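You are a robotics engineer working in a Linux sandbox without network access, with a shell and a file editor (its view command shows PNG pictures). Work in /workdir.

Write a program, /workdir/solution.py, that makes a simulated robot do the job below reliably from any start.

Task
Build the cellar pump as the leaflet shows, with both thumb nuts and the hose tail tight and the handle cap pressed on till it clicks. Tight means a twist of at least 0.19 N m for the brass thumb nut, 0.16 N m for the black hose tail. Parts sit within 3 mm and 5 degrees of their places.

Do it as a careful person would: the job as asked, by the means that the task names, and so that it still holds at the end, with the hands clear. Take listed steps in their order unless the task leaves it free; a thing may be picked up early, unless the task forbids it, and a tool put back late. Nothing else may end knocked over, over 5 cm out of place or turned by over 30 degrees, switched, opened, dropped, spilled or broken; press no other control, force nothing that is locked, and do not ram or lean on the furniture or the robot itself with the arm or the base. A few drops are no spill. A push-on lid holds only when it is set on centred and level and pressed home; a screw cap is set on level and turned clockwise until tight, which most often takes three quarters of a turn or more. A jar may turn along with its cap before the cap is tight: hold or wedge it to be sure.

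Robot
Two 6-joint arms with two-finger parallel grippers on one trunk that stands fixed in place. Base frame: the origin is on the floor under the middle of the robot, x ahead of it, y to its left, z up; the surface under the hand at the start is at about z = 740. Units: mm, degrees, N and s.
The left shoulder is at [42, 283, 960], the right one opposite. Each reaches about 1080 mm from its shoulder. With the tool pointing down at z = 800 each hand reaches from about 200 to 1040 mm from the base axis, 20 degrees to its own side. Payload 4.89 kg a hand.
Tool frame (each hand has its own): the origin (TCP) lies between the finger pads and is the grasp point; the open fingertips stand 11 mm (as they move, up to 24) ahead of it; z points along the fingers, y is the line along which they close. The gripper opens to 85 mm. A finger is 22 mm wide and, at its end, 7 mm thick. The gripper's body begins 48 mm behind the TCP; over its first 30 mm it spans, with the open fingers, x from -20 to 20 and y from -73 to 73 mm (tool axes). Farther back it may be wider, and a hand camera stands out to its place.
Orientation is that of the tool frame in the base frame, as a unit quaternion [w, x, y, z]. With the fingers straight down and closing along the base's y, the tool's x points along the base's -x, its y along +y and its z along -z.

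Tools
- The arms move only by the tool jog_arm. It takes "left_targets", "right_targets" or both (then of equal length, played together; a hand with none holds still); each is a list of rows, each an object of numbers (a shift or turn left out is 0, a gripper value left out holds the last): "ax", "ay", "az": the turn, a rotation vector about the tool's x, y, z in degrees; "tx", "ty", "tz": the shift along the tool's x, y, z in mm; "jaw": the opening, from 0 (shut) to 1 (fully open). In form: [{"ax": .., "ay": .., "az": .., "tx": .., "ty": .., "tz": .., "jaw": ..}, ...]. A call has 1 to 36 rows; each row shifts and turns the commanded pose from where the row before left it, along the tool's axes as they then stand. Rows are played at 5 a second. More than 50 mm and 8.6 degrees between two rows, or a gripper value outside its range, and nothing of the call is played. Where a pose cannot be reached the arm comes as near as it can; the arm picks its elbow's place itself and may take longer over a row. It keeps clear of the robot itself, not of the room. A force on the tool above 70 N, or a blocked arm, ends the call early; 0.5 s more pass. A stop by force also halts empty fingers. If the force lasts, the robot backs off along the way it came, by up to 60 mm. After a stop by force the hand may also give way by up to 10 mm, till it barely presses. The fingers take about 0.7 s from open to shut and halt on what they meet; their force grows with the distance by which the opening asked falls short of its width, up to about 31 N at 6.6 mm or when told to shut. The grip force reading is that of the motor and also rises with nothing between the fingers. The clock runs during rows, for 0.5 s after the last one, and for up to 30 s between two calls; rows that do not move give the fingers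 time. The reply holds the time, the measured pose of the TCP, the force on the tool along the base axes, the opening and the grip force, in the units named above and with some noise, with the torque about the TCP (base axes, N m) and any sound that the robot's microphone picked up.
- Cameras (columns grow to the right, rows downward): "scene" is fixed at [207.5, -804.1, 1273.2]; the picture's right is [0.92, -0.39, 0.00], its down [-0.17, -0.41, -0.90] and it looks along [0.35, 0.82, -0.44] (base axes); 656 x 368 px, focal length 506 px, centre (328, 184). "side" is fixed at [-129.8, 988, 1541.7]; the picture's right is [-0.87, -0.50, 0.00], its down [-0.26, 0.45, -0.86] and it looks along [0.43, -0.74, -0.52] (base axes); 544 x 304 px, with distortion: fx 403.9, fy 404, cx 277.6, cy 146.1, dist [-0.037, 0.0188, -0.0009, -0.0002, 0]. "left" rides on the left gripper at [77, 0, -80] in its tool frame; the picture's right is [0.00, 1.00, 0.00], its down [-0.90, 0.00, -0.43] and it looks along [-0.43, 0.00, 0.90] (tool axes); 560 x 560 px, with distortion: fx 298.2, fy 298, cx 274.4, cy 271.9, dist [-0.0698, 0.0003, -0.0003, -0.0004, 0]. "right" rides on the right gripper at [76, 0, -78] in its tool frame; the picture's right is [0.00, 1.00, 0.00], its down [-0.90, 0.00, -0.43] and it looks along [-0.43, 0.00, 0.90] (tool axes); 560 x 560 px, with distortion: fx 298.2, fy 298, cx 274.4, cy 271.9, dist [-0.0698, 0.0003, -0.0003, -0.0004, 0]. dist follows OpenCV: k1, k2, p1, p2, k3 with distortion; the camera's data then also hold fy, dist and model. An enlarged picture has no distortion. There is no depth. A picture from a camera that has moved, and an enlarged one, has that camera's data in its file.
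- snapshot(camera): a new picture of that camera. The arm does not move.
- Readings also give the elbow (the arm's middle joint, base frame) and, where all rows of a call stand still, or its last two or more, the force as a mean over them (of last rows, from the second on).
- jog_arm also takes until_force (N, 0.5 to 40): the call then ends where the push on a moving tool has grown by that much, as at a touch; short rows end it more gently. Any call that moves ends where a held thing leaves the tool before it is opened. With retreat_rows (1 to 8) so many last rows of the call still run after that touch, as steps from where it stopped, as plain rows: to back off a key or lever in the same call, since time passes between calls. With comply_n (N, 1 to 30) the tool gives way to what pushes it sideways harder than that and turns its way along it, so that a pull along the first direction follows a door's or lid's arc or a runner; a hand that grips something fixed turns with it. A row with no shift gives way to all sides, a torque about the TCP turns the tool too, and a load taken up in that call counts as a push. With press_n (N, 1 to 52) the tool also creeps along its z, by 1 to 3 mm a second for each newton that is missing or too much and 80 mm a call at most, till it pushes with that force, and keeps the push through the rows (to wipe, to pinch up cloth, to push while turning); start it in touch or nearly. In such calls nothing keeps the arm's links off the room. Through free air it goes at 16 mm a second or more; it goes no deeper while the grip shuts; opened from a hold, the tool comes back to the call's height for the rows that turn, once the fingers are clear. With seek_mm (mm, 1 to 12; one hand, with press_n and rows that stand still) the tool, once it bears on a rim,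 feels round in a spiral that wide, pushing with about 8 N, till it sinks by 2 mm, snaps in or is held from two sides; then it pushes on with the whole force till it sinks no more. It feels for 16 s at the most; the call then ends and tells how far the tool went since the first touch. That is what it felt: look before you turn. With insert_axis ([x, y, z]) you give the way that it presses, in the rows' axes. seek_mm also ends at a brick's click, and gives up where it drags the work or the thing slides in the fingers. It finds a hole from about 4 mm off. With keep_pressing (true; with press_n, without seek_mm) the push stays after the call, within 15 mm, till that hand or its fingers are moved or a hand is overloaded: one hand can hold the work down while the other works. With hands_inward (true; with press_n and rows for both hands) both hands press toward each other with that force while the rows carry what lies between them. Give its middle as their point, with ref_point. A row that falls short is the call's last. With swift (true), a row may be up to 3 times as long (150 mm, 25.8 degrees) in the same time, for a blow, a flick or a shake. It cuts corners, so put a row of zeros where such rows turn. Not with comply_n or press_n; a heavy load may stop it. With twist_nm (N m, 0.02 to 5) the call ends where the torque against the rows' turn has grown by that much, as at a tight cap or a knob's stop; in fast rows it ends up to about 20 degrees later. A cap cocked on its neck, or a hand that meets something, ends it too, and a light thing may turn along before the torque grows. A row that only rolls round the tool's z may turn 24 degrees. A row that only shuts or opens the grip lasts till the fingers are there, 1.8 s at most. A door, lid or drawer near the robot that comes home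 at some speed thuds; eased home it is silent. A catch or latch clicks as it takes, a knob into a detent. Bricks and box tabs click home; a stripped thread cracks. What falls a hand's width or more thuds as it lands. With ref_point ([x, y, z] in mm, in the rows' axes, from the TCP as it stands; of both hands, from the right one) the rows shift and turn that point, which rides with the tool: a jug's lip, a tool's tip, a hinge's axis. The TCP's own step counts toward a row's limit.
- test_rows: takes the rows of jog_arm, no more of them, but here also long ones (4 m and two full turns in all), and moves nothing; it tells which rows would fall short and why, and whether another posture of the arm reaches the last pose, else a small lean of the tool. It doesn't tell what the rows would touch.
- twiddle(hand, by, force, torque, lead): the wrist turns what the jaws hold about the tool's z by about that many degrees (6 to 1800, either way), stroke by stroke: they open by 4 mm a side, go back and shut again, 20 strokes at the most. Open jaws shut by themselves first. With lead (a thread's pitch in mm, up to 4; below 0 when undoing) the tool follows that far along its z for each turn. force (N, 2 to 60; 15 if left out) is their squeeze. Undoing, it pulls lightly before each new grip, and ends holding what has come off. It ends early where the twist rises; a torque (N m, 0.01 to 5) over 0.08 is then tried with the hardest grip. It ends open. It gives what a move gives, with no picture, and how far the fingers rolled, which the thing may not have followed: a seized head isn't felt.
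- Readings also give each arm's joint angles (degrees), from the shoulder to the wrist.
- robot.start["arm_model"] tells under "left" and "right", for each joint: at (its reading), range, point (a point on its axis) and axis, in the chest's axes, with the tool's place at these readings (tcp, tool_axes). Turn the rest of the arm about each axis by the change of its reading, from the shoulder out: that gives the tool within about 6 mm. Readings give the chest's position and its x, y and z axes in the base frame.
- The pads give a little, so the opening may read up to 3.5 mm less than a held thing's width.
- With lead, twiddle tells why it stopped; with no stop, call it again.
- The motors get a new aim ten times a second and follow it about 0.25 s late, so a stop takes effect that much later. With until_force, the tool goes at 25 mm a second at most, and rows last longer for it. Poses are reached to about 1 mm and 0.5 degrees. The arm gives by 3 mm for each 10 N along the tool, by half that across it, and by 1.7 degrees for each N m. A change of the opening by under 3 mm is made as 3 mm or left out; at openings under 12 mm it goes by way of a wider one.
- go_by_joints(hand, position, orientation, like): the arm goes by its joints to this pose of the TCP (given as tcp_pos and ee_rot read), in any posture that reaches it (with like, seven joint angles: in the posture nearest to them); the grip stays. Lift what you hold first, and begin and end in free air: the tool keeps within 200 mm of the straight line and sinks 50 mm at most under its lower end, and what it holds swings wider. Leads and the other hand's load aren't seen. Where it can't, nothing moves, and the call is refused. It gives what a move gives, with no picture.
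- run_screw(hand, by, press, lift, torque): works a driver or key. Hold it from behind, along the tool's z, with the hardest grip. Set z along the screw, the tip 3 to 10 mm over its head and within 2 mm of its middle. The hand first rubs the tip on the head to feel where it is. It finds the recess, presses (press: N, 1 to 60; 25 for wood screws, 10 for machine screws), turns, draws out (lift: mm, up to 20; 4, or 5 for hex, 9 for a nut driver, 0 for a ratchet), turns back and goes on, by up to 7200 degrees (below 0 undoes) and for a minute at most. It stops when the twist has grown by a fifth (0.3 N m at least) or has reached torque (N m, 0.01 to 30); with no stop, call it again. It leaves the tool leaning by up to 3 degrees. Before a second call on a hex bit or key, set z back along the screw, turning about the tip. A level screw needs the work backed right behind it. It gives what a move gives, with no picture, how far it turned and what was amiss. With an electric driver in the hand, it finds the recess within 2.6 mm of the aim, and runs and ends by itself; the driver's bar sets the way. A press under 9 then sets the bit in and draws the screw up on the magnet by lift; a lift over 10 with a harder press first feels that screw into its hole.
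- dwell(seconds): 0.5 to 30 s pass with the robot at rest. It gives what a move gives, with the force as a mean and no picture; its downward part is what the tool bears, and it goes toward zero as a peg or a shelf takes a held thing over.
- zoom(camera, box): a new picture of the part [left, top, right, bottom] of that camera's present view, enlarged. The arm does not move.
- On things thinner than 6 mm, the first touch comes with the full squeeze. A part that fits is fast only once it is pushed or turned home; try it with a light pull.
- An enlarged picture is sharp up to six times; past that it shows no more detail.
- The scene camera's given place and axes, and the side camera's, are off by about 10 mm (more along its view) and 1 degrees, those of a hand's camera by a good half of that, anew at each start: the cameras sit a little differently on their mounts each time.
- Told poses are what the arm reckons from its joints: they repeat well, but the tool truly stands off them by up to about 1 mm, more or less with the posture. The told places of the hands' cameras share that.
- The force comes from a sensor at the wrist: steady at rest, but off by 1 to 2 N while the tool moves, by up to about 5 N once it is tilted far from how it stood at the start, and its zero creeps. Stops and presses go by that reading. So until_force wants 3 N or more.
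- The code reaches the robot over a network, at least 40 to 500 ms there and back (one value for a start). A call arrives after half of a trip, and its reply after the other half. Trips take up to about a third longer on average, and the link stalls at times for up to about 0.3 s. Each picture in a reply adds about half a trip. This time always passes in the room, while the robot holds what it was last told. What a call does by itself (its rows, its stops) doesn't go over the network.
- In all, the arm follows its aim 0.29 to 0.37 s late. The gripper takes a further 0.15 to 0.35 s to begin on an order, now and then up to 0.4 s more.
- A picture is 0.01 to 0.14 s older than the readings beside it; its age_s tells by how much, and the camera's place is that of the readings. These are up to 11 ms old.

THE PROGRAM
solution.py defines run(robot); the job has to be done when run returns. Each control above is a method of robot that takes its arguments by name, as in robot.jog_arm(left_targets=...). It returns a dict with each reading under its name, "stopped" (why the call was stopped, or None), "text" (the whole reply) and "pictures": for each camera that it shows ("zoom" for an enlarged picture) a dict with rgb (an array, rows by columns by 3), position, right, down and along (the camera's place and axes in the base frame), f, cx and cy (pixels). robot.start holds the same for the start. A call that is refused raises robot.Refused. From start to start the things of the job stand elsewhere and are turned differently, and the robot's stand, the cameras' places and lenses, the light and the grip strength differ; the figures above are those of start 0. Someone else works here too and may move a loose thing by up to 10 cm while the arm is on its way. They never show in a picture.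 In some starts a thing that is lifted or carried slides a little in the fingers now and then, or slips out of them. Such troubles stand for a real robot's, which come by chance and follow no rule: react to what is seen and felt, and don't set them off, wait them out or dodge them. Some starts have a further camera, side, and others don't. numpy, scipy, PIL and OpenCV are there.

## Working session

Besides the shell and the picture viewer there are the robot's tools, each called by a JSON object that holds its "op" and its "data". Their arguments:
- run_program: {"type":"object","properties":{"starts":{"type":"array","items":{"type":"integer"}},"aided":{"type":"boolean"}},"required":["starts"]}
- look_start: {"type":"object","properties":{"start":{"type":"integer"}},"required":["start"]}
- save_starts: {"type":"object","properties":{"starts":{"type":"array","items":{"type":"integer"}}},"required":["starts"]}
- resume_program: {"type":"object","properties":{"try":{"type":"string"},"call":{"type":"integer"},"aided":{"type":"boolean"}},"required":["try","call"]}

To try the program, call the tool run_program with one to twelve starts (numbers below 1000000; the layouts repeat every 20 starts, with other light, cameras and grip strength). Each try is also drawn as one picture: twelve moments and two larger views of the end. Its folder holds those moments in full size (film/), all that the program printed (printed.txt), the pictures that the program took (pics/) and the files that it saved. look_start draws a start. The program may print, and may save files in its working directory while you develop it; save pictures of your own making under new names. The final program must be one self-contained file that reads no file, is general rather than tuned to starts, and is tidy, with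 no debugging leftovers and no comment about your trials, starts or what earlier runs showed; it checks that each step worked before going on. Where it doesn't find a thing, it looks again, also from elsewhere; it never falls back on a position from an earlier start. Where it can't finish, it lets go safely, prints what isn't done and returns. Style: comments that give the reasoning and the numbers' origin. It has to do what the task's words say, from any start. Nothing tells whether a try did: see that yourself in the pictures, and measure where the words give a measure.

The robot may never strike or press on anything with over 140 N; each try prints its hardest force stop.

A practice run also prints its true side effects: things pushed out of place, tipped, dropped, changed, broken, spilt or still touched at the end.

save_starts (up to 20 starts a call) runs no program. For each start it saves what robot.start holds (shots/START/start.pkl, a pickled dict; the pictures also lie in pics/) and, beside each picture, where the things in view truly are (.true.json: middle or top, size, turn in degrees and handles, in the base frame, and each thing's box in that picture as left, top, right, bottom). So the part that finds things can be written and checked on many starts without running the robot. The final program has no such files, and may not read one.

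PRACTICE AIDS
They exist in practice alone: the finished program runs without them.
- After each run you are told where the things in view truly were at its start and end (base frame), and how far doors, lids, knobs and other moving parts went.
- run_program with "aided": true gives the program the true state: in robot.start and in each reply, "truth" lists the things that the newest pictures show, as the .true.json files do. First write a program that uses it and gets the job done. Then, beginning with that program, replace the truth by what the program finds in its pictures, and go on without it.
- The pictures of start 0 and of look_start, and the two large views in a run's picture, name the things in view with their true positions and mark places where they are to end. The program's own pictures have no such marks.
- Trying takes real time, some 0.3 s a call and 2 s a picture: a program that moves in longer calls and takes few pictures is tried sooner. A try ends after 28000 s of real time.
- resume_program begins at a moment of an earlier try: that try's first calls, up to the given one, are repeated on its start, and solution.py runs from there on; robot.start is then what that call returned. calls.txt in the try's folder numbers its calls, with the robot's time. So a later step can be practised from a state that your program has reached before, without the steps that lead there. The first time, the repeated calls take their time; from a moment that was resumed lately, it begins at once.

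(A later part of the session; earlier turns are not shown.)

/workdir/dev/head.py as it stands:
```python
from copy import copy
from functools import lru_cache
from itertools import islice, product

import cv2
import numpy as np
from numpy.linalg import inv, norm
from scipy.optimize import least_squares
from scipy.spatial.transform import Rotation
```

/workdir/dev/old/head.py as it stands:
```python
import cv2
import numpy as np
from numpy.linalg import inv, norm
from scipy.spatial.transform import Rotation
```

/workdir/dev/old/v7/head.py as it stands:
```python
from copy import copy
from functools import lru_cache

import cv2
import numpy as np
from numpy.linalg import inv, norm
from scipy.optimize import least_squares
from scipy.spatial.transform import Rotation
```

```bash
cd /workdir/dev; cat p6_find.py p7_screw.py
```

```text
# ------------------------------------------------------------------ finding the parts

# Shifts (x, y) of the place from which the bench is looked over, for when a thing is not found.
OUTLOOKS = ((0, 0), (-130, 0), (60, -190), (60, 190))


class Finder(Bench):
    """Finds the foot and the loose parts in pictures from the hands."""

    def __init__(self, robot):
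        super().__init__(robot)
        self.first_look, self.laid_out = [], {}  # the first pictures of the parts, and where each was in them

    def overview(self, x, y):
        """Four pictures of the bench, from both hands high over either side of this place.
        Together they span about 450 mm ahead and 1100 across."""
        play({hand: hand.glide([hand.eased(shift(z=max(2, TABLE + 260 - hand.tool[2, 3])) @ hand.tool),
                                tool_at(x, y + 240 * hand.sign, TABLE + 390)]) for hand in self.hands}, 85)
        return [Sketch(hand.picture([left, 10, left + 320, 330]), hand) for hand in self.hands for left in (10, 230)]

    def find_foot(self):
        def level(spot):
            return [shift(*spot[:2], TABLE + BOARD) @ turn(z=spin) for spin in range(0, 180, 10)]

        spots = np.array([(x, y, TABLE + 30) for x in range(320, 961, 40) for y in range(-400, 401, 40)])
        for dx, dy in OUTLOOKS:
            sketches = self.overview(620 + dx, dy)
            found = []
            for T in search(FOOT, sketches, spots, level):
                for sketch in sketches:
                    if sketch.view.shows(place(T, FOOT.few)).all():
                        fitted, (support,) = fit(FOOT.solids, T, [sketch.view], 6.0, (10.0, (1, 1, 8)))
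                        ends = [fitted, fitted @ turn(z=180)]
                        arrows = [sketch.area('yellow', place(end, ARROW), 10) for end in ends]
                        log('  foot', fitted[:3, 3], rotvec(fitted), support, arrows)
                        if support > LIKELY and max(arrows) > 20 + 2 * min(arrows):
                            found.append((support, ends[int(np.argmax(arrows))]))
            if found:
                _, T = best_of(found)
                self.foot = shift(*T[:3, 3]) @ turn(z=heading(T[:3, 0]))
                return
        raise Trouble('the pump foot was not found')

    def resting(self, part, spot, anyhow):
        """The poses in which a part may rest at a spot: as laid out, or fallen anyhow."""
        local = place(inv(self.foot), spot) * [1, 1, 0]
        spins = np.arange(0, part.period or 1, 10)
        turns = [turn(z=spin) for spin in spins]
        # Near the board's edge a part may lean outward, with one side on the bench.
        outward = local - np.clip(local, [-310, -80, 0], [310, 160, 0])
        if 0 < norm(outward) < 90:
            turns += [turn(*tilt * unit(np.cross(UP, outward))) @ each for tilt in (11, 22) for each in turns]
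        # The tail and the poppet stand on little, and are as likely to lie; the shaft stands only in a hole.
        if anyhow or part in (TAIL, POPPET):
            turns = [] if part is SHAFT else turns
            turns += [turn(y=180) @ turn(z=spin) for spin in spins if part not in REVERSIBLE]
            turns += [turn(z=way) @ turn(y=tilt) @ turn(z=spin) for way in range(0, 360, 15)
                      for tilt in ((90,) if part is SHAFT else (68, 90, 108)) for spin in range(0, part.period or 1, 90)]
        # What has fallen may also have come to rest on the pump.
        lifts = (0, 30, 60) if anyhow and distance(FOOT.solids, local) < 25 else (0,)
        poses = []
        for each in turns:
            T = shift(*local) @ each @ shift(*-part.middle)
            points = place(T, part.few)
            sunk = (ground(points, FIXTURES if part is SEAL else FIXTURES[:1]) - points[:, 2]).max()
            poses += [self.foot @ shift(z=sunk + lift) @ T for lift in lifts]
        return poses

    def judge(self, piece, T, sketches):
        """Fits a loose piece near a pose. Gives a mark for its edges and its colour, and the pose."""
        # A few edges that peep out from behind another thing would match anything.
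        points, others = place(T, piece.part.few), self.others(piece)
        sketches = [sketch for sketch in sketches if sketch.view.shows(points).mean() > 0.85
                    and hidden(others, points, sketch.view.eye).mean() < 0.65]
        if not sketches:
            return 0.0, T
        views = [sketch.view for sketch in sketches]
        support, T = self.measure(piece, T, views, 3.0, LEVEL)
        better, leaning = self.measure(piece, T, views, 2.0, RESTING)
        if better > support + 0.03:
            support, T = better, leaning
        if piece.part in REVERSIBLE and T[2, 2] < 0:
            T = piece.part.flipped(T)
        # Upside down is the less likely where the pictures leave it open.
        return (support * max(sketch.coloured(piece.part, T).item() for sketch in sketches)
                * (0.85 if T[2, 2] < -0.7 else 1)), T

    def leaning(self, part, T, sketches):
        """The likeliest pose of a part that is tipped from pose T, as it leans on something."""
        slid, low = [], place(T, part.few)[:, 2].min()
        sketches = [sketch for sketch in sketches if sketch.view.shows(T[:3, 3])] or sketches
        for way, tilt in product(range(0, 360, 45), (9, 18, 27)):
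            tipped = about(place(T, part.middle), turn(*tilt * turn(z=way)[:3, 0])) @ T
            tipped = shift(z=low - place(tipped, part.few)[:, 2].min()) @ tipped
            slid += [sketch.slide(part, tipped, 8) for sketch in sketches]
        return best_of(slid)[1]

    def find(self, piece, sketches, spots, anyhow, guesses=(), misses=()):
        """Seeks a loose piece at the guessed poses and round these spots, and counts less what is
        near a place where it has been missed. Gives the best mark and pose."""
        part, others = piece.part, self.others(piece) + [Placed(BENCH[1:], self.foot)]

        def free(T):
            return (distance(others, place(T, part.few)) < 1).mean() < 0.25

        def weighed(mark, T):
            return mark * 0.7 ** sum(norm(place(T, part.middle) - miss) < 20 for miss in misses), T

        poses = search(part, sketches, spots, lambda spot: self.resting(part, spot, anyhow), free)
        best = best_of([(0.0, None), *(weighed(*self.judge(piece, T, sketches)) for T in (*guesses, *poses))])
        if anyhow and best[0] < SURE:
            best = best_of([best, *(weighed(*self.judge(piece, self.leaning(part, T, sketches), sketches)) for T in poses)])
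        if best[1] is not None and part in (POPPET, NUT, SEAL):  # their two ends look much alike
            best = best_of([best, weighed(*self.judge(piece, part.flipped(best[1]), sketches))])
        log('  find', piece.name, best[0], None if best[1] is None else (place(inv(self.foot) @ best[1], part.middle), round(angle(best[1][:3, 2], UP))))
        return best

    def find_again(self, piece, sketches, thorough):
        """Seeks a loose piece as laid out, or near where it was; if thorough, then anyhow and anywhere.
        Gives the best mark and pose."""
        spots = place(self.foot, [(x, y, 15) for x in range(-600, 601, 40) for y in range(-400, 201, 40)])
        homes = [self.foot @ SHAFT_HOME] if piece.part is SHAFT else []
        if piece.last_seen is None:
            if homes:  # white and thin, it shows well only from close by, where it is checked
                return 1.0, homes[0]
            stages = [(spots[distance(self.others(piece), spots) > piece.part.radius - 40], False, []), (spots, True, [])]
        else:
            # Someone may have moved it by 100 mm; what fell may have rolled, or be on its seat.
            # The pump has the colours of many parts, so it comes last.
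            near = norm((spots - piece.last_seen)[:, :2], axis=1) < 200
            apart = distance(FOOT.solids, place(inv(self.foot), spots) * [1, 1, 0]) >= 25
            seats = [shift(z=higher) @ self.foot @ piece.seat for higher in np.arange(0, piece.bears + 2, 3) if thorough]
            stages = [(spots[near & apart], True, seats + homes), (spots[~near & apart], True, []), (spots[~apart], True, [])]
        best = FAINT, None
        for stage in stages if thorough else stages[:1]:
            best = best_of([best, self.find(piece, sketches, *stage, piece.misses)])
            if best[0] > LIKELY:
                break
        return best

    def look_round(self, wanted):
        """Looks the bench over, also from elsewhere, till the wanted piece is found. The others are
        checked too, the large ones first, as they hide and resemble small ones. What has gone
        missing is sought where the bench has changed since the first look."""
        for dx, dy in OUTLOOKS:
            sketches = self.overview(self.foot[0, 3] + 15 + dx, self.foot[1, 3] + dy)
            loose = sorted(self.loose(), key=lambda piece: -piece.part.area)
            for piece in loose:
                if (piece.rest is not None and piece.part is not SHAFT
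                        and any(sketch.view.shows(piece.points()).all() for sketch in sketches)
                        and self.judge(piece, piece.rest, sketches)[0] < FAINT):
                    piece.lose()
            for piece in (piece for piece in loose if piece.rest is None):
                telling = sketches
                if piece in self.laid_out and (dx, dy) == OUTLOOKS[0]:
                    own = [points for other, points in self.laid_out.items() if other.part is piece.part]
                    telling = [sketch.news(before, own) for sketch, before in zip(sketches, self.first_look)]
                piece.mark, piece.rest = self.find_again(piece, telling, piece is wanted)
            if not self.first_look:
                self.first_look, self.laid_out = sketches, {piece: piece.points() for piece in self.standing()}
            if wanted.rest is not None:
                return
        raise Trouble(f'the {wanted.name} was not found')
# ------------------------------------------------------------------ screwing by hand


class Screwing:
    """A hand that turns a piece on its thread, stroke by stroke, as the motor beside it leaves
    the fingers only 40 degrees either way from broadside.

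    A nut draws the motor down on the soft seal, so its twist rises slowly, and in slow strokes the
    fingers creep round it at about 0.2 N m. It is tightened in brisk ones, in which they slip at
    about 0.35. The wider tail binds within 15 degrees and would get 0.8 that way: it is tightened gently."""

    STROKE = 77.0  # three swift rows

    def __init__(self, hand, piece, broadside):
        self.hand, self.piece, self.gentle = hand, piece, piece.part is TAIL
        self.tip, self.width = piece.wrench
        self.lead = piece.pitch * self.STROKE / 360  # the mm that a stroke takes it down
        self.first = broadside + self.STROKE / 2  # the tool's yaw where a stroke begins
        self.base = piece.rest[:3, 3].copy()  # the middle of its underside, as this arm reckons
        self.felt = False  # whether the fingers have felt where its axis is
        self.left = None  # the mm of thread that are left
        self.zero = None  # the twist sensor's reading with the fingers open

    def pose(self, share, higher=0.0):
        """The tool's pose at this share of a stroke; it sinks with the thread."""
        height = self.tip + tip_depth(self.width) + higher - share * self.lead
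        return tool_at(*self.base + UP * height, yaw=self.first - share * self.STROKE)

    def above(self):
        return self.pose(0.5, self.piece.part.height - self.tip + 25)

    def in_reach(self):
        return all(self.hand.reach(T) is not None for T in (self.pose(0), self.pose(1), self.above()))

    def place(self, base, left):
        """Takes in what a picture shows. Once the fingers have felt the axis, they know it better."""
        self.base, self.left = np.r_[self.base[:2] if self.felt else base[:2], base[2]], left

    def strokes_left(self):
        """How many brisk strokes the thread has room for. The pictures may be out by 1.5 mm."""
        return int((self.left - 1.5 * self.gentle) / self.lead)

    def sink(self, share):
        sunk = np.clip(self.left + 0.5, 0, share * self.lead)
        self.base[2] -= sunk
        self.left -= sunk

    def twist(self):
        return self.hand.torque[2] - self.zero

    def come_down(self):
        stopped = self.hand.feel(6, (self.pose(0.5, 20), 8), (self.pose(0.5), 4))
        if stopped and self.hand.tool[2, 3] > self.pose(0.5, 2)[2, 3]:
            raise Trouble(f'the fingers met something on their way to the {self.piece.name}')
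        # One reading is good to about 0.015 N m.
        self.zero = np.mean([self.hand.torque[2]] + [self.hand.jog([STILL])[f'{self.hand.side}_ft_torque'][2]
                                                     for _ in range(3)])

    def new_grip(self, start):
        """The rows that open the fingers, swing them back and shut them. A row that does nothing
        but open or shut lasts till they are there, so they never drag the piece back."""
        share = wrap(self.first - posture(start)[5]) / self.STROKE
        back = [self.pose(each) for each in np.linspace(share, 0, 4 if share < 1.002 else 5)[1:]]
        return [opening(self.width + 6), *self.hand.rows_through(back, start), opening(0)]

    def play(self, rows):
        """Plays rows that end with the piece held, and shifts the axis toward where the fingers
        feel no push from the side."""
        reply = self.hand.jog(rows + [STILL], swift=True)
        if reply['stopped']:
            raise Trouble(f"the {self.piece.name} could not be turned: {reply['stopped']}")
        if not self.hand.holds(self.width):
            raise Trouble(f'the {self.piece.name} is not between the fingers')
        across = self.hand.tool[:3, 1]
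        self.base += across * (self.hand.force @ across) * GIVE[1] * 0.6
        self.felt = True

    def spin(self, strokes):
        """Brisk strokes, three to a call. Tells whether the piece resists at the end of them."""
        for first in range(0, strokes, 3):
            rows, at = [], self.hand.aim
            for _ in range(min(3, strokes - first)):
                turning = [self.pose(share) for share in (1 / 3, 2 / 3, 1)]
                rows += self.new_grip(at) + self.hand.rows_through(turning, self.pose(0))
                self.sink(1)
                at = turning[-1]
            self.play(rows)
            log('  spun', self.hand.tool[:3, 3], self.hand.force, self.twist(), self.hand.gap)
            if self.twist() > self.piece.twist:
                break
        return self.twist() > 0.06

    def stroke(self, twist):
        """One slow stroke from a new grip; tells whether it was stopped by a twist of so many N m."""
        hand = self.hand
        self.play(self.new_grip(hand.aim) + [STILL])
        rows = hand.rows_through([self.pose(share) for share in np.arange(1, 13) / 12])
        stopped = hand.jog(rows + [STILL], twist_nm=float(max(0.08, twist - self.twist())))['stopped']
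        self.sink(wrap(self.first - posture(hand.tool)[5]) / self.STROKE)
        log('  stroke', twist, 'done', wrap(self.first - posture(hand.tool)[5]), 'now', self.twist(), hand.force, hand.gap, bool(stopped))
        return bool(stopped) and 'torque' in stopped

    def bears(self, twist):
        """Whether the piece stands a twist of so many N m at rest. From a new grip the hand turns on
        by a few degrees at a time, over one of its twelve corners, on which the fingers hold best."""
        self.play(self.new_grip(self.hand.aim) + [STILL])
        for turned in np.arange(1, 11) * (3.5 if self.gentle else 4.5):
            self.play(self.hand.rows_through([self.pose(turned / self.STROKE)]) + [STILL])
            log('  bears', turned, self.twist(), self.hand.force)
            if self.twist() > twist:
                return True
        return False

    def tighten(self):
        """Turns on till the twist at rest is more than that asked by four times the sensor's noise,
        or by twice that where weak fingers have long given no more."""
        tight, bound = self.piece.twist, 0
        for count in range(14):
            enough = tight + (0.06 if bound < 2 else 0.03)
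            # Slipping fingers may end a brisk stroke between two corners, where they feel nothing.
            if self.stroke(tight) if self.gentle else self.spin(3) or count > 2:
                if self.twist() > enough or self.bears(enough):
                    return
                bound += 1
        raise Trouble(f'the {self.piece.name} does not get tight')

    def let_go(self):
        self.hand.jaws(self.width + 8, self.pose(0.5), self.above())
```

```bash
cd /workdir/dev; sed -n 1,250p p8_job.py
```

```text
# ------------------------------------------------------------------ picking up


class Picker(Finder):
    """Gets a piece into a hand, held along its axis."""

    def grips_along(self, piece, leans=(0,)):
        """The ways to take a piece from above: (merit, tool pose in its frame, its width there).
        The seal stays only in fingers that reach well below its flange."""
        return [(-1.5 * higher, tool_at(0, 0, piece.tip + higher, yaw=spin) @ turn(y=lean)
                 @ shift(z=-tip_depth(piece.width)), piece.width)
                for spin, lean, higher in product(piece.spins, leans, (0, 1.2) if piece.part is SEAL else (0, 1.5, 3, 4.5))]

    def grips_across(self, piece):
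        """The ways to take one that lies, by its lower end. The camera should be at that end, out of
        the other hand's way. One that is upside down is taken aslant, from any side."""
        down = place(inv(piece.pose), piece.pose[:3, 3] - UP)
        ways = (((-40, -47), range(0, 360, 30), (0, -4, -8)) if down[2] > 0.7
                else ((0, -12, 12, -24, 24), (0, -15, 15), (0,)))
        grips = []
        for rank, (height, width, deepest) in enumerate(CROSS_GRIPS.get(piece.part, ())):
            for lean, roll, offset, share, yaw in product(*ways, (1, 0.7, 0.4, 0.2), (0, 180)):
                grip = (shift(z=height + offset) @ turn(z=heading(down) + roll) @ turn(y=90 + lean) @ turn(z=yaw)
                        @ shift(z=share * deepest - tip_depth(width)))
                # The fingertips should pass its axis by 4 mm, where it is deepest between them.
                past = min(4, share * deepest + max(lean, 0) / 10)
                if distance(fingers(round(width + 1)), place(inv(grip), piece.part.skin)).min() > -0.2:
                    grips.append((2 * (past + share) - abs(lean) / 8 + 3 * (yaw > 0) - 4 * rank + offset / 4, grip, width))
        return grips

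    def grips_beside(self, piece, held, gap):
        """The ways to take a piece along its axis while a hand has it at this grip: (merit, grip).
        With its pads across the giver's, the taker sets right what those left open."""
        giver = [Placed(fingers(round(gap)) + WRIST, held)]
        rooms = [(distance(giver, place(grip, gripper_skin(piece.opened(width)))).min(), merit, grip)
                 for merit, grip, width in self.grips_along(piece)]
        return [(merit + 2 * min(room, 7) + 3 * abs(grip[:3, 0] @ held[:3, 1]), grip)
                for room, merit, grip in rooms if room > 1]

    def mounting_pose(self, hand, piece, grasp):
        """The tool's pose that puts the piece on its seat, turned as suits the hand best, and its merit."""
        seat = self.foot @ piece.seat
        if norm(piece.seat[:2, 3]):
            spins = [self.broadside(piece) - posture(seat @ inv(grasp))[5]]
        else:
            spins = np.arange(0, 360, piece.part.period or 15)
        points = gripper_skin(round(min(85, piece.size + 8)))
        pump = [Placed(self.pump(), self.foot)]
        mouth = place(shift(z=piece.entry + HOVER) @ seat, piece.part.few * [1, 1, 0])
        best = -np.inf, None
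        for spin in spins:
            goal = seat @ turn(z=spin) @ inv(grasp)
            merit = min(self.room(place(shift(z=3) @ goal, points), [piece]), 12) - abs(posture(goal)[5]) / 60
            if merit > best[0] and hand.reach(goal) is not None:
                merit -= 6 * hidden(pump, mouth, hand.eye(shift(z=piece.entry + HOVER) @ goal)).mean()
                best = best_of([best, (merit, goal)])
        return best

    def broadside(self, piece):
        """The tool's yaw that has both fingers beside the motor and the camera on the outside."""
        return heading(self.foot[:3, :3] @ -piece.seat[:3, 3])

    def roomy(self, piece, grips):
        """Those of the grips for which there is room, for either hand, the best first."""
        threaded = piece.twist and self.seated(piece, piece.pose, piece.play)
        choices = []
        for merit, grip, width in grips:
            goal = piece.pose @ grip
            lean = angle(goal[:3, 2], -UP)
            if lean > 55 or threaded and abs(wrap(posture(goal)[5] - self.broadside(piece))) > 10:
                continue
            # The open fingers end higher up than those that have shut on it.
            room = self.room(place(goal, gripper_skin(round(width))), [piece], 6) + 1
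            for back in (0, 25, 50) if room > 0.4 else ():
                room = self.room(place(goal @ shift(z=-back), gripper_skin(piece.opened(width))), [piece], room)
            for hand in self.hands:
                side = hand.sign * (goal[1, 3] - self.foot[1, 3])
                if room > 0.4 and side > -170:
                    choices.append((merit + 2 * room - abs(posture(goal)[5]) / 60 - lean / 10 + 3 * np.tanh(side / 100),
                                    hand, grip, width))
        return best_first(choices)

    def usable(self, piece, hand, grip):
        """Whether a hand can reach a grip, and see the piece on its way there."""
        points, others = place(piece.pose, piece.part.few), self.others(piece)
        return all(hand.reach(T) is not None and hidden(others, points, hand.eye(T)).mean() < 0.35
                   for T in (piece.pose @ grip, self.approach(piece, hand, grip)))

    def choose_grip(self, piece):
        """The best hand, grip and width to take a piece with; None if there are none."""
        if angle(piece.pose[:3, 2], UP) < 50:
            for leans in ((0,), (-12, 12)):  # a leaning tool reaches 50 mm farther
                for merit, hand, grip, width in self.roomy(piece, self.grips_along(piece, leans)):
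                    if self.usable(piece, hand, grip) and (
                            not piece.part.period or self.mounting_pose(hand, piece, inv(grip))[0] > 1):
                        log('  grip', hand.side, posture(piece.pose @ grip), 'merit', merit)
                        return hand, grip, width
            return None
        # One that lies should leave the other hand room; if it does not, it is still taken to a freer place.
        usable = (choice for choice in self.roomy(piece, self.grips_across(piece)) if self.usable(piece, *choice[1:3]))
        choices = [(merit + best_of([(-20,), *self.grips_beside(piece, grip, width)])[0], hand, grip, width)
                   for merit, hand, grip, width in islice(usable, 20)]
        log('  grip across', [(round(c[0], 1), c[1].side, posture(piece.pose @ c[2]), c[3]) for c in best_first(choices)[:1]], 'of', len(choices))
        return best_of(choices)[1:] if choices else None

    def approach(self, piece, hand, grip):
        """The pose from which the fingers feel their way to a grip: 15 mm short of the piece, and
        above the ceiling if the arm reaches that high."""
        goal = piece.pose @ grip
        short = max(35, 15 + tip_depth(0) - place(inv(grip), piece.part.skin)[:, 2].min())
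        lowest = place(goal, gripper_skin(50))[:, 2].min()
        high = goal @ shift(z=-max(short, (lowest - self.ceiling()) / goal[2, 2]))
        return high if hand.reach(high) is not None else goal @ shift(z=-short)

    def close_on(self, hand, piece, at, grip, width, view):
        """From behind the grip: comes round the piece that was seen at this pose, looks again and shuts."""
        goal = at @ grip
        back = (inv(goal) @ hand.tool)[2, 3]
        if hand.feel(6, (goal @ shift(z=back + 10), 5), (goal, 5)) and norm((inv(goal) @ hand.tool)[:3, 3]) > 3:
            raise Trouble(f'the fingers met something on their way to the {piece.name}')
        near = hand.look(place(at, piece.part.skin))
        support, seen = self.measure(piece, at, [near], 3.0, FREE)
        if support < FAINT or piece.part.apart(seen, at)[0] > 7:
            raise Trouble(f'the {piece.name} has moved')
        _, at = self.measure(piece, seen, [view, near], 1.5, FREE)
        if angle(at[:3, 2], UP) < 3:  # then it stands flat
            at = about(place(at, piece.part.middle), swing(at[:3, 2], UP)) @ at
        hand.settle(at @ grip, 1.0)
        if piece.part is SHAFT and angle(grip[:3, 2], -UP) > 45:
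            hand.feel(4, (shift(z=-4) @ hand.aim, 0.8))  # only fingertips on the ground get under its middle
        hand.jaws(SEAL_SQUEEZE if piece.part is SEAL else 0)
        log('  closed', hand.gap, hand.squeeze, hand.force, hand.tool[:3, 3])
        if not hand.holds(width):
            raise Trouble(f'the fingers missed the {piece.name}')
        # The pads draw it into the middle between them.
        grasp = inv(hand.tool) @ at
        pinch = place(grasp @ grip, UP * (tip_depth(width) - 5))
        grasp = shift(y=-pinch[1]) @ about(pinch, swing(grasp[:3, 2], grasp[:3, 2] * [1, 0, 1])) @ grasp
        if piece.part is SEAL:  # it narrows along the way they shut
            grasp = grasp @ turn(z=heading(inv(grasp)[:3, 1]) - 90)
        piece.hand, piece.grasp, piece.span = hand, grasp, hand.gap
        piece.rest, piece.fitted = None, False

    def bed(self, hand, piece, yaw, gather):
        """Both fingertips press the seal level in the casing's mouth, twice, crosswise. With
        `gather` they first close round its flange, which brings it to the middle."""
        for each in (yaw, yaw + 90):
            top = tool_at(*place(self.foot @ piece.seat, UP * (SEAL.height + tip_depth(44))), yaw=each)
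            self.travel(hand, shift(z=35) @ top, 80 if gather else 44)
            if gather and each == yaw:
                hand.feel(6, (shift(z=tip_depth(55) - tip_depth(44) - 2.3) @ top, 4))
                hand.jaws(55)
                hand.jaws(75, shift(z=35) @ top)
            hand.jaws(44)
            hand.feel(8, (shift(z=15) @ top, 5), (shift(z=-2) @ top, 1.5))
            log('  bed', each, gather, hand.tool[2, 3] - top[2, 3], hand.force)
            hand.go(shift(z=35) @ top, speed=0.5)
        hand.jaws(70)

    def settled(self, piece, hands):
        """Whether a piece that no hand holds is on its seat. The soft seal may hang askew over it."""
        for yaw, gather in ((-90, False), (-45, False), (-90, True), (-45, False)) if piece.part is SEAL else ():
            if self.check(piece, hands, LIKELY):
                return True
            hands = hands[:1]
            self.bed(hands[0], piece, yaw, gather)
        return self.check(piece, hands, LIKELY)

    def look_from(self, point, count):
        """Brings the nearer hand's camera over a point, each time from another side. Gives that hand."""
        hand = self.hands[int(point[1] > self.foot[1, 3])]
        leans = [(0, 0), (0, -25), (-25 * hand.sign, 0), (25 * hand.sign, 0), (0, -25)]
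        goals = [hand.camera_over(point, 260, *lean) for lean in leans[count:] + leans]
        self.travel(hand, next((goal for goal in goals if hand.reach(goal) is not None), goals[0]), 85)
        return hand

    def pick(self, piece):
        """Finds a piece, goes over it, finds it again from there, and shuts the fingers on it.
        One that turns out to be on its seat already is left there."""
        if piece.rest is None:
            self.look_round(piece)
        for count in range(5):
            # What showed poorly from afar, or leaves no room for a grip, may have been mistaken.
            choice = self.choose_grip(piece) if count or piece.mark > SURE else None
            middle = place(piece.rest, piece.part.middle)
            if choice:
                hand, grip, width = choice
                self.travel(hand, self.approach(piece, hand, grip), piece.opened(width))
            else:
                hand = self.look_from(middle, count)
            spots = [middle] if choice else [middle + (x, y, 0) for x, y in product((-35, 0, 35), repeat=2)]
            sketch = Sketch(hand.look(piece.points(), 25 if choice else 60), hand)
            mark, T = self.find(piece, [sketch], spots, piece.last_seen is not None, [piece.rest])
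            if mark < LIKELY:
                piece.misses.append(middle)
                raise Trouble(f'the {piece.name} is not where it was')
            off, turned = piece.part.apart(T, piece.rest)
            piece.rest = piece.part.alike(T, piece.rest)
            if norm((T - self.foot @ piece.seat)[:2, 3]) < 14 and (piece.part is not CAP or self.clicked()):
                if self.settled(piece, [hand]):
                    return None
            if choice and off < 6 and turned < 8:
                return self.close_on(hand, piece, piece.rest, grip, width, sketch.view)
        raise Trouble(f'no grip on the {piece.name} was found')

    def hand_over(self, piece):
        """Passes a piece that is held across to the other hand, which takes it along its axis.
        The two tools meet in a V, high over the free front of the bench."""
        giver, taker = piece.hand, self.other(piece.hand)
        half = angle(-UP, piece.grasp[:3, 2]) / 2
        meeting = shift(self.foot[0, 3] - 120, self.foot[1, 3], self.foot[2, 3] + 200)
        meeting[:3, :3] = Rotation.align_vectors([place(turn(x=way * giver.sign * half), UP) for way in (-1, 1)],
                                                 [-UP, piece.grasp[:3, 2]])[0].as_matrix()
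        self.travel(giver, meeting)
        self.measure_held(piece, [giver.look(piece.points())])
        choices = [(merit - abs(posture(piece.pose @ grip)[5]) / 60, grip)
                   for merit, grip in self.grips_beside(piece, inv(piece.grasp), giver.gap)
                   if taker.reach(piece.pose @ grip) is not None]
        if not choices:
            raise Trouble(f'the {piece.name} cannot be handed over')
        _, grip = best_of(choices)
        log('  hand over', posture(giver.tool), posture(piece.pose @ grip), max(c[0] for c in choices))
        ready = piece.pose @ grip @ shift(z=piece.tip - piece.part.height - 20)
        self.move(taker, ready @ shift(z=-70), piece.opened(piece.width))
        taker.go(ready, speed=0.5)
        view = taker.look(piece.points())
        support, at = self.measure(piece, piece.pose, [view], 3.0, FREE)
        if support < FAINT:
            raise Trouble(f'the other hand does not see the {piece.name}')
        self.close_on(taker, piece, at, grip, piece.width, view)
        giver.jaws(giver.gap + 20)
        taker.go(taker.aim @ shift(z=-60), speed=0.5)
        giver.go(giver.aim @ shift(z=-80), speed=0.5)

    def along(self, piece):
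        """Whether a piece is held along its axis, and not across."""
        return angle(piece.grasp[:3, 2], -UP) < 45

    def put_down(self, piece):
        """Sets what a hand holds on the nearest free part of the board, to take it anew."""
        hand = piece.hand
        upright = swing(piece.pose[:3, 2], UP) if self.along(piece) else swing(hand.tool[:3, 2], -UP)
        tool = upright @ shift(*-hand.tool[:3, 3]) @ hand.tool
        points = np.vstack([gripper_skin(piece.opened(hand.gap)), place(piece.grasp, piece.shape.skin)])
        spots = [place(self.foot, (-hand.sign * x, y, 0)) for x in range(120, 281, 40) for y in range(-60, 141, 40)]
        goals = [shift(*spot + UP * (12 - place(tool, points)[:, 2].min())) @ tool for spot in spots]
        goal = max(goals, key=lambda T: self.room(place(T, points[::3]) * [1, 1, 0] + UP * (self.foot[2, 3] + 25)))
        self.travel(hand, shift(z=self.ceiling() - self.foot[2, 3] - 12) @ goal)
        hand.feel(5, (goal, 5), (shift(z=-25) @ goal, 2))
        piece.release()
```

```bash
cd /workdir/dev; sed -n 251,480p p8_job.py
```

```text
        hand.jaws(piece.opened(hand.gap), shift(z=100) @ hand.aim)


# ------------------------------------------------------------------ the job

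# A piece comes to a halt this many mm over where it enters, as it may have slid down in the fingers.
HOVER = 14
ATTEMPTS = 8


class Job(Picker):
    """Builds the pump, step by step."""

    def align(self, piece, hands):
        """Brings the piece just over where it enters; gives the tool's pose when it is home."""
        hand = piece.hand
        for _ in range(4):
            views, offset = self.survey(hands, piece)
            self.measure_held(piece, views, offset)
            held, seat = offset @ piece.pose, self.foot @ piece.seat
            if angle(piece.grasp[:3, 2], -UP) > 20:
                raise Trouble(f'the {piece.name} has swung in the fingers')
            if piece.guide:  # that has some play of its own
                mouth = piece.seat[:3, 3] - piece.guide.seat[:3, 3]
                mouth[2] = min(mouth[2] + piece.entry, piece.guide.part.height)
                seat[:2, 3] = place(piece.guide.rest, mouth)[:2]
            goal = piece.part.alike(seat, held)
            home = inv(offset) @ goal @ inv(piece.grasp)
            off, turned = norm((goal - held)[:2, 3]), piece.part.apart(goal, held)[1]
            log('  off', (goal - held)[:3, 3], turned, 'grasp', piece.grasp[:3, 3], piece.grasp[:3, 2])
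            if off < 3 and turned < 3:
                hand.settle(shift(z=piece.entry + 5) @ home, 0.45)
                return home
            hand.go(shift(z=piece.entry + HOVER) @ home, speed=0.3)
        raise Trouble(f'the {piece.name} does not hold still in the fingers')

    def lower(self, piece, home, seek):
        """Lowers the piece till it bears; tells whether that was at the height where it should."""
        hand, low, high = piece.hand, piece.bears - 4, max(piece.bears + 2, piece.play)
        if piece.part is SEAL:
            # A knock on the fingertips makes it spring out of them. So they stop 2 mm over the
            # casing's rim, which its flange is to lie on, and it drops the rest of the way.
            over = piece.bears + 2 - (piece.grasp[2, 3] - tip_depth(hand.gap))
            touched = hand.feel(4, (shift(z=over + 6) @ home, 4), (shift(z=over) @ home, 1.5))
            log('  lowered', touched, over, hand.tool[:3, 3] - home[:3, 3], hand.force, hand.gap)
            if not touched and hand.gap > piece.size - 4:
                # It has sprung back round, and has spread the fingers: they can now go down to the rim.
                hand.feel(4, (shift(z=-6) @ hand.aim, 1.0))
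                log('  to the rim', hand.tool[:3, 3] - home[:3, 3], hand.force, hand.gap)
                hand.jaws(piece.size + 4)
            return not touched or hand.tool[2, 3] - home[2, 3] < over + 2
        touched = hand.feel(6, (shift(z=low) @ home, 2))
        for force in (9, 12):
            left = hand.tool[2, 3] - home[2, 3]
            log('  lowered', touched, hand.tool[:3, 3] - home[:3, 3], hand.force, hand.torque)
            if not touched or left < high:
                break
            if left < piece.entry - 2:
                # It has entered and sticks: the hand yields to the push from the side and tries harder.
                yielded = shift(*hand.force[:2] * GIVE[:2]) @ hand.aim
                touched = hand.feel(force, (shift(z=home[2, 3] + low - yielded[2, 3]) @ yielded, 2))
            elif seek:
                hand.jog([STILL] * 5, press_n=9, seek_mm=4)
                touched, seek = hand.feel(force, (shift(z=home[2, 3] + low - hand.aim[2, 3]) @ hand.aim, 2)), False
        return touched and -2 < hand.tool[2, 3] - home[2, 3] < high

    def insert(self, piece, careful):
        """Puts a piece on the pump as far as it slides. The other hand's camera helps with the thin
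        shaft, whose lean the hand's own cannot tell, and wherever a try has failed."""
        hand = piece.hand
        _, home = self.mounting_pose(hand, piece, piece.grasp)
        if home is None:
            raise Trouble(f'the {piece.name} is held so that it cannot be put on')
        self.travel(hand, shift(z=piece.entry + HOVER) @ home)
        hands = [hand]
        for attempt in range(3):
            if len(hands) < 2 and (careful or attempt or piece.part is SHAFT):
                hands = self.watch(hand, place(piece.pose, piece.shape.few * [1, 1, 0.3]))
            home = self.align(piece, hands)
            if self.lower(piece, home, seek=attempt > 0):
                return hands
            # The height was wrong, or the piece has slid in the fingers or out of them: the picture tells.
            views, offset = self.survey(hands, piece)
            if self.sits(piece, views, SURE) is not None:
                return hands
            self.measure_held(piece, views, offset)
            held = offset @ piece.pose
            if self.seated(piece, held, piece.bears):
                return hands
            hand.go(shift(z=(self.foot @ piece.seat - held)[2, 3] + piece.entry + HOVER) @ hand.aim, speed=0.2)
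        raise Trouble(f'the {piece.name} does not go on')

    def press(self, piece):
        """Presses the cap on, harder each time, till it clicks. The fingertips bear on its dome."""
        for force in (15, 28, 40, 52, None):
            if self.clicked():
                return
            if force:
                piece.hand.jog([STILL] * 6, press_n=force)
                log('  pressed', force, piece.hand.tool[:3, 3], piece.hand.force)
        raise Trouble(f'the {piece.name} does not click')

    def put_on(self, piece, careful):
        """Puts a piece that is in a hand on the pump, lets go of it and checks it."""
        hands = [piece.hand]
        if not self.seated(piece, piece.pose, max(piece.bears, piece.play)):
            if not self.along(piece):
                self.hand_over(piece)
            for hand in self.hands:
                hand.clicked = False
            hands = self.insert(piece, careful)
        if piece.part is CAP:
            self.press(piece)
        hand = piece.hand
        piece.release()
        hand.jaws(piece.size + 10, shift(z=piece.part.height - piece.tip + 25) @ hand.aim)
        if not self.settled(piece, hands):
            raise Trouble(f'the {piece.name} is not on its seat')

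    def follow_thread(self, screwing):
        """Looks where a piece is on its thread, and tells the screwing hand."""
        piece = screwing.piece
        views, offset = self.survey([screwing.hand], piece)
        T = self.sits(piece, views, LIKELY)
        if T is None:
            piece.lose()
            raise Trouble(f'the {piece.name} is not on its thread')
        piece.rest = T
        screwing.place((inv(offset) @ T)[:3, 3], (T - self.foot @ piece.seat)[2, 3])

    def screw_on(self, piece, tight):
        """Screws a piece down till the pictures show its thread nearly ended, and tightens it if asked."""
        nearest = sorted(self.hands, key=lambda hand: norm((hand.tool - piece.rest)[:3, 3]))
        able = [each for each in (Screwing(hand, piece, self.broadside(piece)) for hand in nearest) if each.in_reach()]
        if not able:
            raise Trouble(f'no hand can turn the {piece.name}')
        screwing, vain = able[0], 0
        self.travel(screwing.hand, screwing.above(), screwing.width + 10)
        self.follow_thread(screwing)
        screwing.come_down()
        while screwing.strokes_left() > 0:
            strokes, before = min(12, screwing.strokes_left()), screwing.left
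            resists = screwing.spin(strokes)
            self.follow_thread(screwing)
            log('  run down', strokes, 'sunk', before - screwing.left, 'left', screwing.left)
            stands = before - screwing.left < 0.3 * strokes * screwing.lead
            if (resists or stands) and screwing.left < 2:  # it bears already
                break
            vain += stands
            if vain == 3:
                raise Trouble(f'the thread does not take the {piece.name}')
        if tight:
            screwing.tighten()
        screwing.let_go()
        self.follow_thread(screwing)
        if tight and not self.seated(piece, piece.rest):
            raise Trouble(f'the {piece.name} has jammed above its seat')

    def fit_piece(self, piece, careful):
        """Takes a piece and puts it on, unless it is there already, and screws it on if it has a thread."""
        if not piece.fitted and not piece.hand:
            self.pick(piece)
        if piece.hand:
            self.put_on(piece, careful)
        # The motor rocks on the soft seal, so no nut is tightened till both are down.
        last = all(other.fitted for other in self.pieces if other.part is piece.part)
        if piece.twist:
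            self.screw_on(piece, last)
        piece.done = last

    def recover(self, piece, anew):
        """After a trouble: draws the empty hands back, and gives up a piece that has left the
        fingers or is guided by the pump. One that is held across, or with `anew` any, is set down."""
        if piece.pose is not None and not piece.fitted and (
                not piece.hand or not piece.hand.holds(piece.span)
                or self.seated(piece, piece.pose, max(piece.entry - 5, piece.bears))):
            piece.lose()
        for hand in self.hands:
            if hand is not piece.hand and hand.tool[2, 3] < self.foot[2, 3] + 260:
                hand.jaws(max(hand.gap, piece.wrench[1]) + 8, hand.eased(hand.aim @ shift(z=-70)))
        if piece.hand and (anew or not self.along(piece)):
            self.put_down(piece)

    def succeeds(self, subject, action, *arguments):
        """Tries an action, and says what went wrong."""
        try:
            action(*arguments)
            return True
        except (Trouble, self.robot.Refused) as trouble:
            print(f'With the {subject}: {trouble}.')
            return False

    def step(self, piece):
        """One step of the leaflet, taken up again after each trouble."""
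        for attempt in range(ATTEMPTS):
            if self.succeeds(piece.name, self.fit_piece, piece, attempt > 0 and piece.hand is not None):
                return
            self.succeeds(piece.name, self.recover, piece, attempt % 2 == 1)
        raise Trouble(f'the {piece.name} failed {ATTEMPTS} times')

    def build(self):
        self.find_foot()
        for hand in self.hands:
            self.calibrate(hand)
        for piece in self.steps:
            self.step(piece)
            checkpoint(self, self.steps.index(piece))

    def leave(self):
        """Sets down what a hand may still hold, and takes both hands away from the pump."""
        for hand in self.hands if self.foot is not None else ():
            if self.held(hand):
                self.succeeds(f'{hand.side} hand', self.put_down, self.held(hand))
            self.succeeds(f'{hand.side} hand', self.park, hand)


def run(robot):
    job = Job(robot)
    try:
        job.build()
        print('The pump is built.')
    except (Trouble, robot.Refused) as trouble:
        print(f'Stopped, as {trouble}. Not done:', ', '.join(piece.name for piece in job.pieces if not piece.done))
    job.leave()
```

```bash
cd /workdir; ls runs/023_start*/ | head -80; for s in 30 32 36 39; do echo == $s; cat runs/023_start$s/printed.txt | tail -20; grep checkpoint runs/023_start$s/log.txt; done
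```

```text
runs/023_start30/:
calls.txt
ck_0.pkl
ck_1.pkl
ck_10.pkl
ck_11.pkl
ck_2.pkl
ck_3.pkl
ck_4.pkl
ck_5.pkl
ck_6.pkl
ck_7.pkl
ck_9.pkl
film
film.png
log.txt
pics
printed.txt
solution.py
states.pkl
tape.pkl

runs/023_start32/:
calls.txt
ck_0.pkl
ck_1.pkl
ck_10.pkl
ck_11.pkl
ck_2.pkl
ck_3.pkl
ck_4.pkl
ck_5.pkl
ck_6.pkl
ck_7.pkl
ck_9.pkl
film
film.png
log.txt
pics
printed.txt
solution.py
states.pkl
tape.pkl

runs/023_start36/:
calls.txt
ck_0.pkl
ck_1.pkl
ck_2.pkl
ck_3.pkl
ck_4.pkl
ck_5.pkl
ck_6.pkl
ck_7.pkl
ck_9.pkl
film
film.png
log.txt
pics
printed.txt
solution.py
states.pkl
tape.pkl

runs/023_start39/:
calls.txt
ck_0.pkl
ck_1.pkl
ck_10.pkl
ck_11.pkl
ck_2.pkl
ck_3.pkl
ck_4.pkl
ck_5.pkl
ck_6.pkl
ck_7.pkl
ck_9.pkl
film
film.png
log.txt
== 30
With the valve poppet: the valve poppet cannot be handed over.
The pump is built.
sim 1038 cpu 101 calls 375
#57 145s #### checkpoint 0 cpu 41.59 real 214
#69 179s #### checkpoint 1 cpu 44.45 real 260
#84 211s #### checkpoint 2 cpu 47.7 real 307
#96 242s #### checkpoint 3 cpu 50.16 real 347
#113 280s #### checkpoint 4 cpu 52.71 real 405
#130 318s #### checkpoint 5 cpu 57.93 real 464
#163 440s #### checkpoint 6 cpu 63.22 real 801
#234 671s #### checkpoint 7 cpu 69.08 real 1578
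#267 750s #### checkpoint 6 cpu 70.39 real 1820
#308 852s #### checkpoint 9 cpu 87.13 real 1957
#357 999s #### checkpoint 10 cpu 99.0 real 2290
#374 1034s #### checkpoint 11 cpu 101.7 real 2355
== 32
The pump is built.
sim 896 cpu 96 calls 369
#59 130s #### checkpoint 0 cpu 40.17 real 212
#71 160s #### checkpoint 1 cpu 43.74 real 262
#89 191s #### checkpoint 2 cpu 46.97 real 312
#103 221s #### checkpoint 3 cpu 49.51 real 358
#176 371s #### checkpoint 4 cpu 58.86 real 578
#193 406s #### checkpoint 5 cpu 65.35 real 640
#225 516s #### checkpoint 6 cpu 70.49 real 938
#272 669s #### checkpoint 7 cpu 76.4 real 1351
#283 697s #### checkpoint 6 cpu 78.09 real 1404
#299 727s #### checkpoint 9 cpu 82.82 real 1445
#353 862s #### checkpoint 10 cpu 93.51 real 1789
#368 892s #### checkpoint 11 cpu 96.56 real 1852
== 36
With the casing: the casing has moved.
With the hose tail: the hose tail is not where it was.
With the hose tail: the hose tail is not where it was.
With the hose tail: the hose tail is not where it was.
With the hose tail: the hose tail is not where it was.
With the hose tail: the hose tail is not where it was.
With the hose tail: the hose tail is not where it was.
With the hose tail: the hose tail is not where it was.
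With the hose tail: the hose tail is not where it was.
Stopped, as the hose tail failed 8 times. Not done: hose tail, handle cap
sim 1003 cpu 243 calls 338
#59 144s #### checkpoint 0 cpu 42.8 real 218
#83 222s #### checkpoint 1 cpu 70.36 real 329
#99 255s #### checkpoint 2 cpu 73.61 real 373
#111 286s #### checkpoint 3 cpu 76.26 real 411
#125 320s #### checkpoint 4 cpu 78.73 real 458
#142 357s #### checkpoint 5 cpu 82.84 real 518
#173 469s #### checkpoint 6 cpu 88.09 real 809
#218 633s #### checkpoint 7 cpu 93.36 real 1269
#239 685s #### checkpoint 6 cpu 94.61 real 1398
#254 716s #### checkpoint 9 cpu 99.3 real 1444
== 39
With the thumb nut: the thumb nut does not get tight.
With the thumb nut: the thumb nut does not get tight.
With the thumb nut: the thumb nut does not get tight.
With the thumb nut: the thumb nut does not get tight.
With the thumb nut: the thumb nut does not get tight.
With the thumb nut: the thumb nut does not get tight.
With the valve poppet: the valve poppet is not seen in the fingers.
With the hose tail: the hose tail is not where it was.
The pump is built.
sim 3442 cpu 138 calls 1579
#59 130s #### checkpoint 0 cpu 42.82 real 204
#70 159s #### checkpoint 1 cpu 45.55 real 246
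#87 189s #### checkpoint 2 cpu 48.75 real 294
#101 219s #### checkpoint 3 cpu 51.19 real 333
#163 343s #### checkpoint 4 cpu 58.79 real 518
#178 372s #### checkpoint 5 cpu 62.13 real 568
#210 474s #### checkpoint 6 cpu 67.25 real 854
#844 1849s #### checkpoint 7 cpu 78.78 real 5711
#1477 3196s #### checkpoint 6 cpu 87.88 real 10857
#1497 3238s #### checkpoint 9 cpu 103.63 real 10930
#1564 3409s #### checkpoint 10 cpu 134.14 real 11351
#1578 3438s #### checkpoint 11 cpu 138.13 real 11414
```

```bash
cd /workdir; cat dev/devlib.py dev/t_nut.py dev/t_lost.py
```

```text
# dev only: load the program's parts and helpers for drawing
import pickle,sys,glob,time
sys.path.insert(0,'/workdir/dev')
from mont import mont
for f in ['/workdir/dev/head.py']+sorted(glob.glob('/workdir/dev/p[0-9]*.py')): exec(compile(open(f).read(),f,'exec'))
np.set_printoptions(precision=2,suppress=True,linewidth=170)
def load(f): return pickle.load(open(f,'rb'))
def draw(v,items,gamma=0.7,screens=()):
    a=(255*(v.rgb[:,:,::-1]/255.)**gamma).astype(np.uint8)
    for k,(solids,T) in enumerate(items):
        p,t=v.seen_edges(solids,T,max(.4,6/v.scale(T[:3,3])),screens)
        for u in v.pixels(place(T,p)): cv2.circle(a,(int(round(u[0]*4)),int(round(u[1]*4))),3,[(255,0,255),(0,255,0),(0,0,255)][k%3],-1,cv2.LINE_AA,2)
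    return a
def tape(run):
    out=[]
    with open(sorted(glob.glob(f'/workdir/runs/{run}*/tape.pkl'),key=len)[0],'rb') as f:
        while True:
            try: out.append(pickle.load(f))
            except EOFError: return out
def pic(t,n):
    p=dict(list(t[n][2]['pictures'].values())[0]); p['rgb']=cv2.imdecode(p['rgb'],1); return p
def bgr(t,n,g=0.75):
    a=(255*(pic(t,n)['rgb'][:,:,::-1]/255.)**g).astype(np.uint8); cv2.putText(a,str(n),(5,25),0,.8,(0,0,255),2); return a
def toolof(r,side):
    w,*v=r[side+'_ee_rot']; T=shift(*r[side+'_tcp_pos']); T[:3,:3]=Rotation.from_quat([*v,w]).as_matrix(); return T
def offline(args,hook=None):
    """replay a tape offline with the current code: offline(['replay','008','100'])"""
    import build
    g={'__name__':'sol'}; exec(compile(build.dev(args),'sol','exec'),g)
    if hook: hook(g)
    try: g['run'](None)
    except g['_End'] as e: print('END',e)
    return g
def jobat(run,label):
    """the job as it stood at a checkpoint"""
    t=tape(run); st=load(glob.glob(f'/workdir/runs/{run}*/ck_{label}.pkl')[0])
    class R: pass
    r=R(); r.start=dict(t[0][2]); r.start['pictures']={k:{**p,'rgb':cv2.imdecode(p['rgb'],1)} for k,p in r.start['pictures'].items()}
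    job=Job(r); vars(job).update(st['job'])
    for p,(d,k) in zip(job.pieces,st['pieces']): vars(p).update(d); p.hand=None if k is None else job.hands[k]
    for h,d in zip(job.hands,st['hands']): vars(h).update(d)
    return job,t
def log(*a): print(*a)
def checkpoint(*a): pass
NAMES={'strainer ring':'slotted strainer ring','casing':'yellow pump casing','shaft':'white ceramic shaft','impeller':'red impeller','sealing ring':'blue sealing ring','motor':'pump motor','thumb nut':'brass thumb nut','valve poppet':'green valve poppet','hose tail':'black hose tail','handle cap':'yellow handle cap'}
def things(r):
    t=r['truth']; return t['things'] if isinstance(t,dict) else t
def robot_of(t):
    class R: pass
    r=R(); r.start=dict(t[0][2]); r.start['pictures']={c:{**p,'rgb':cv2.imdecode(p['rgb'],1)} for c,p in r.start['pictures'].items()}; return r
def states(run):
    out={}
    with open(sorted(glob.glob(f'/workdir/runs/{run}*/states.pkl'),key=len)[0],'rb') as f:
        while True:
            try: s=pickle.load(f); out[s['n']]=s
            except EOFError: return out
class Case:
    """a run's tape with the job's state at each picture"""
    def __init__(s,run): s.t=tape(run); s.st=states(run); s.job=Job(robot_of(s.t))
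    def at(s,n):
        import copy
        st=copy.deepcopy(s.st[n]); job=s.job; vars(job).update(st['job'])
        for p,(d,k) in zip(job.pieces,st['pieces']): vars(p).update(d); p.hand=None if k is None else job.hands[k]
        for h,d in zip(job.hands,st['hands']): vars(h).update(d)
        hand=job.hands[s.t[n][1]['camera']=='left']
        return job,hand,View(pic(s.t,n),hand.correction)
exec(open('/workdir/dev/devlib.py').read())
t=tape(sys.argv[1]); a,b=int(sys.argv[2]),int(sys.argv[3]); prev=None; line=''
for n in range(a,min(b,len(t))):
    name,kw,r=t[n]
    if 'truth' not in r or name=='zoom': continue
    th=things(r); side='left' if 'left_targets' in kw or kw.get('hand')=='left' else 'right'
    tool=toolof(r,side); nuts=[x for x in th if 'nut' in x['name']]
    x=min(nuts,key=lambda x:norm(np.array(x['centre'])-tool[:3,3])); f=[x['yaw'] for x in th if x['name'] in('pump motor',)]
    y=x['yaw']-f[0]; d=0 if prev is None else wrap(prev-y); prev=y
    rows=len(kw.get(side+'_targets',[])); tq=r[side+'_ft_torque'][2]
    if rows==4: line+=f' {100*tq:.0f}'+(f'({d:.0f})' if d else '')
    else:
        if line: print('     ',line); line=''
        if rows!=7: print(n,'rows',rows,kw.get('twist_nm',''),'tq',tq,'gap',r[side+'_finger_gap'],'moved',d,x['centre'],f)
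exec(open('/workdir/dev/devlib.py').read())
_log=log
def log(*a):
    if 'measure' not in a[0]: _log(*a)
c=Case('021_start26')
def sks(ns):
    sk=[]
    for n in ns:
        job,hand,v=c.at(n); sk.append(Sketch(v,hand))
    return sk
first=sks((41,42,43,44)); job,_,_=c.at(47); job.laid_out={p:p.points() for p in job.standing()}; job.first_look=first
sk=sks((141,142,143,144)); m=job.steps[5]
job.overview=lambda *a:sk
t0=time.time(); job.look_round(m); print(time.time()-t0, place(m.rest,MOTOR.middle),heading(m.rest[:3,0]))
ims=[]
for s,b in zip(sk,first):
    f=s.news(b,[job.laid_out[m]]); ims.append((f.smooth[...,::-1]*255*(0.35+0.65*f.open[...,None])).astype(np.uint8))
mont(ims,4,size=400)
```

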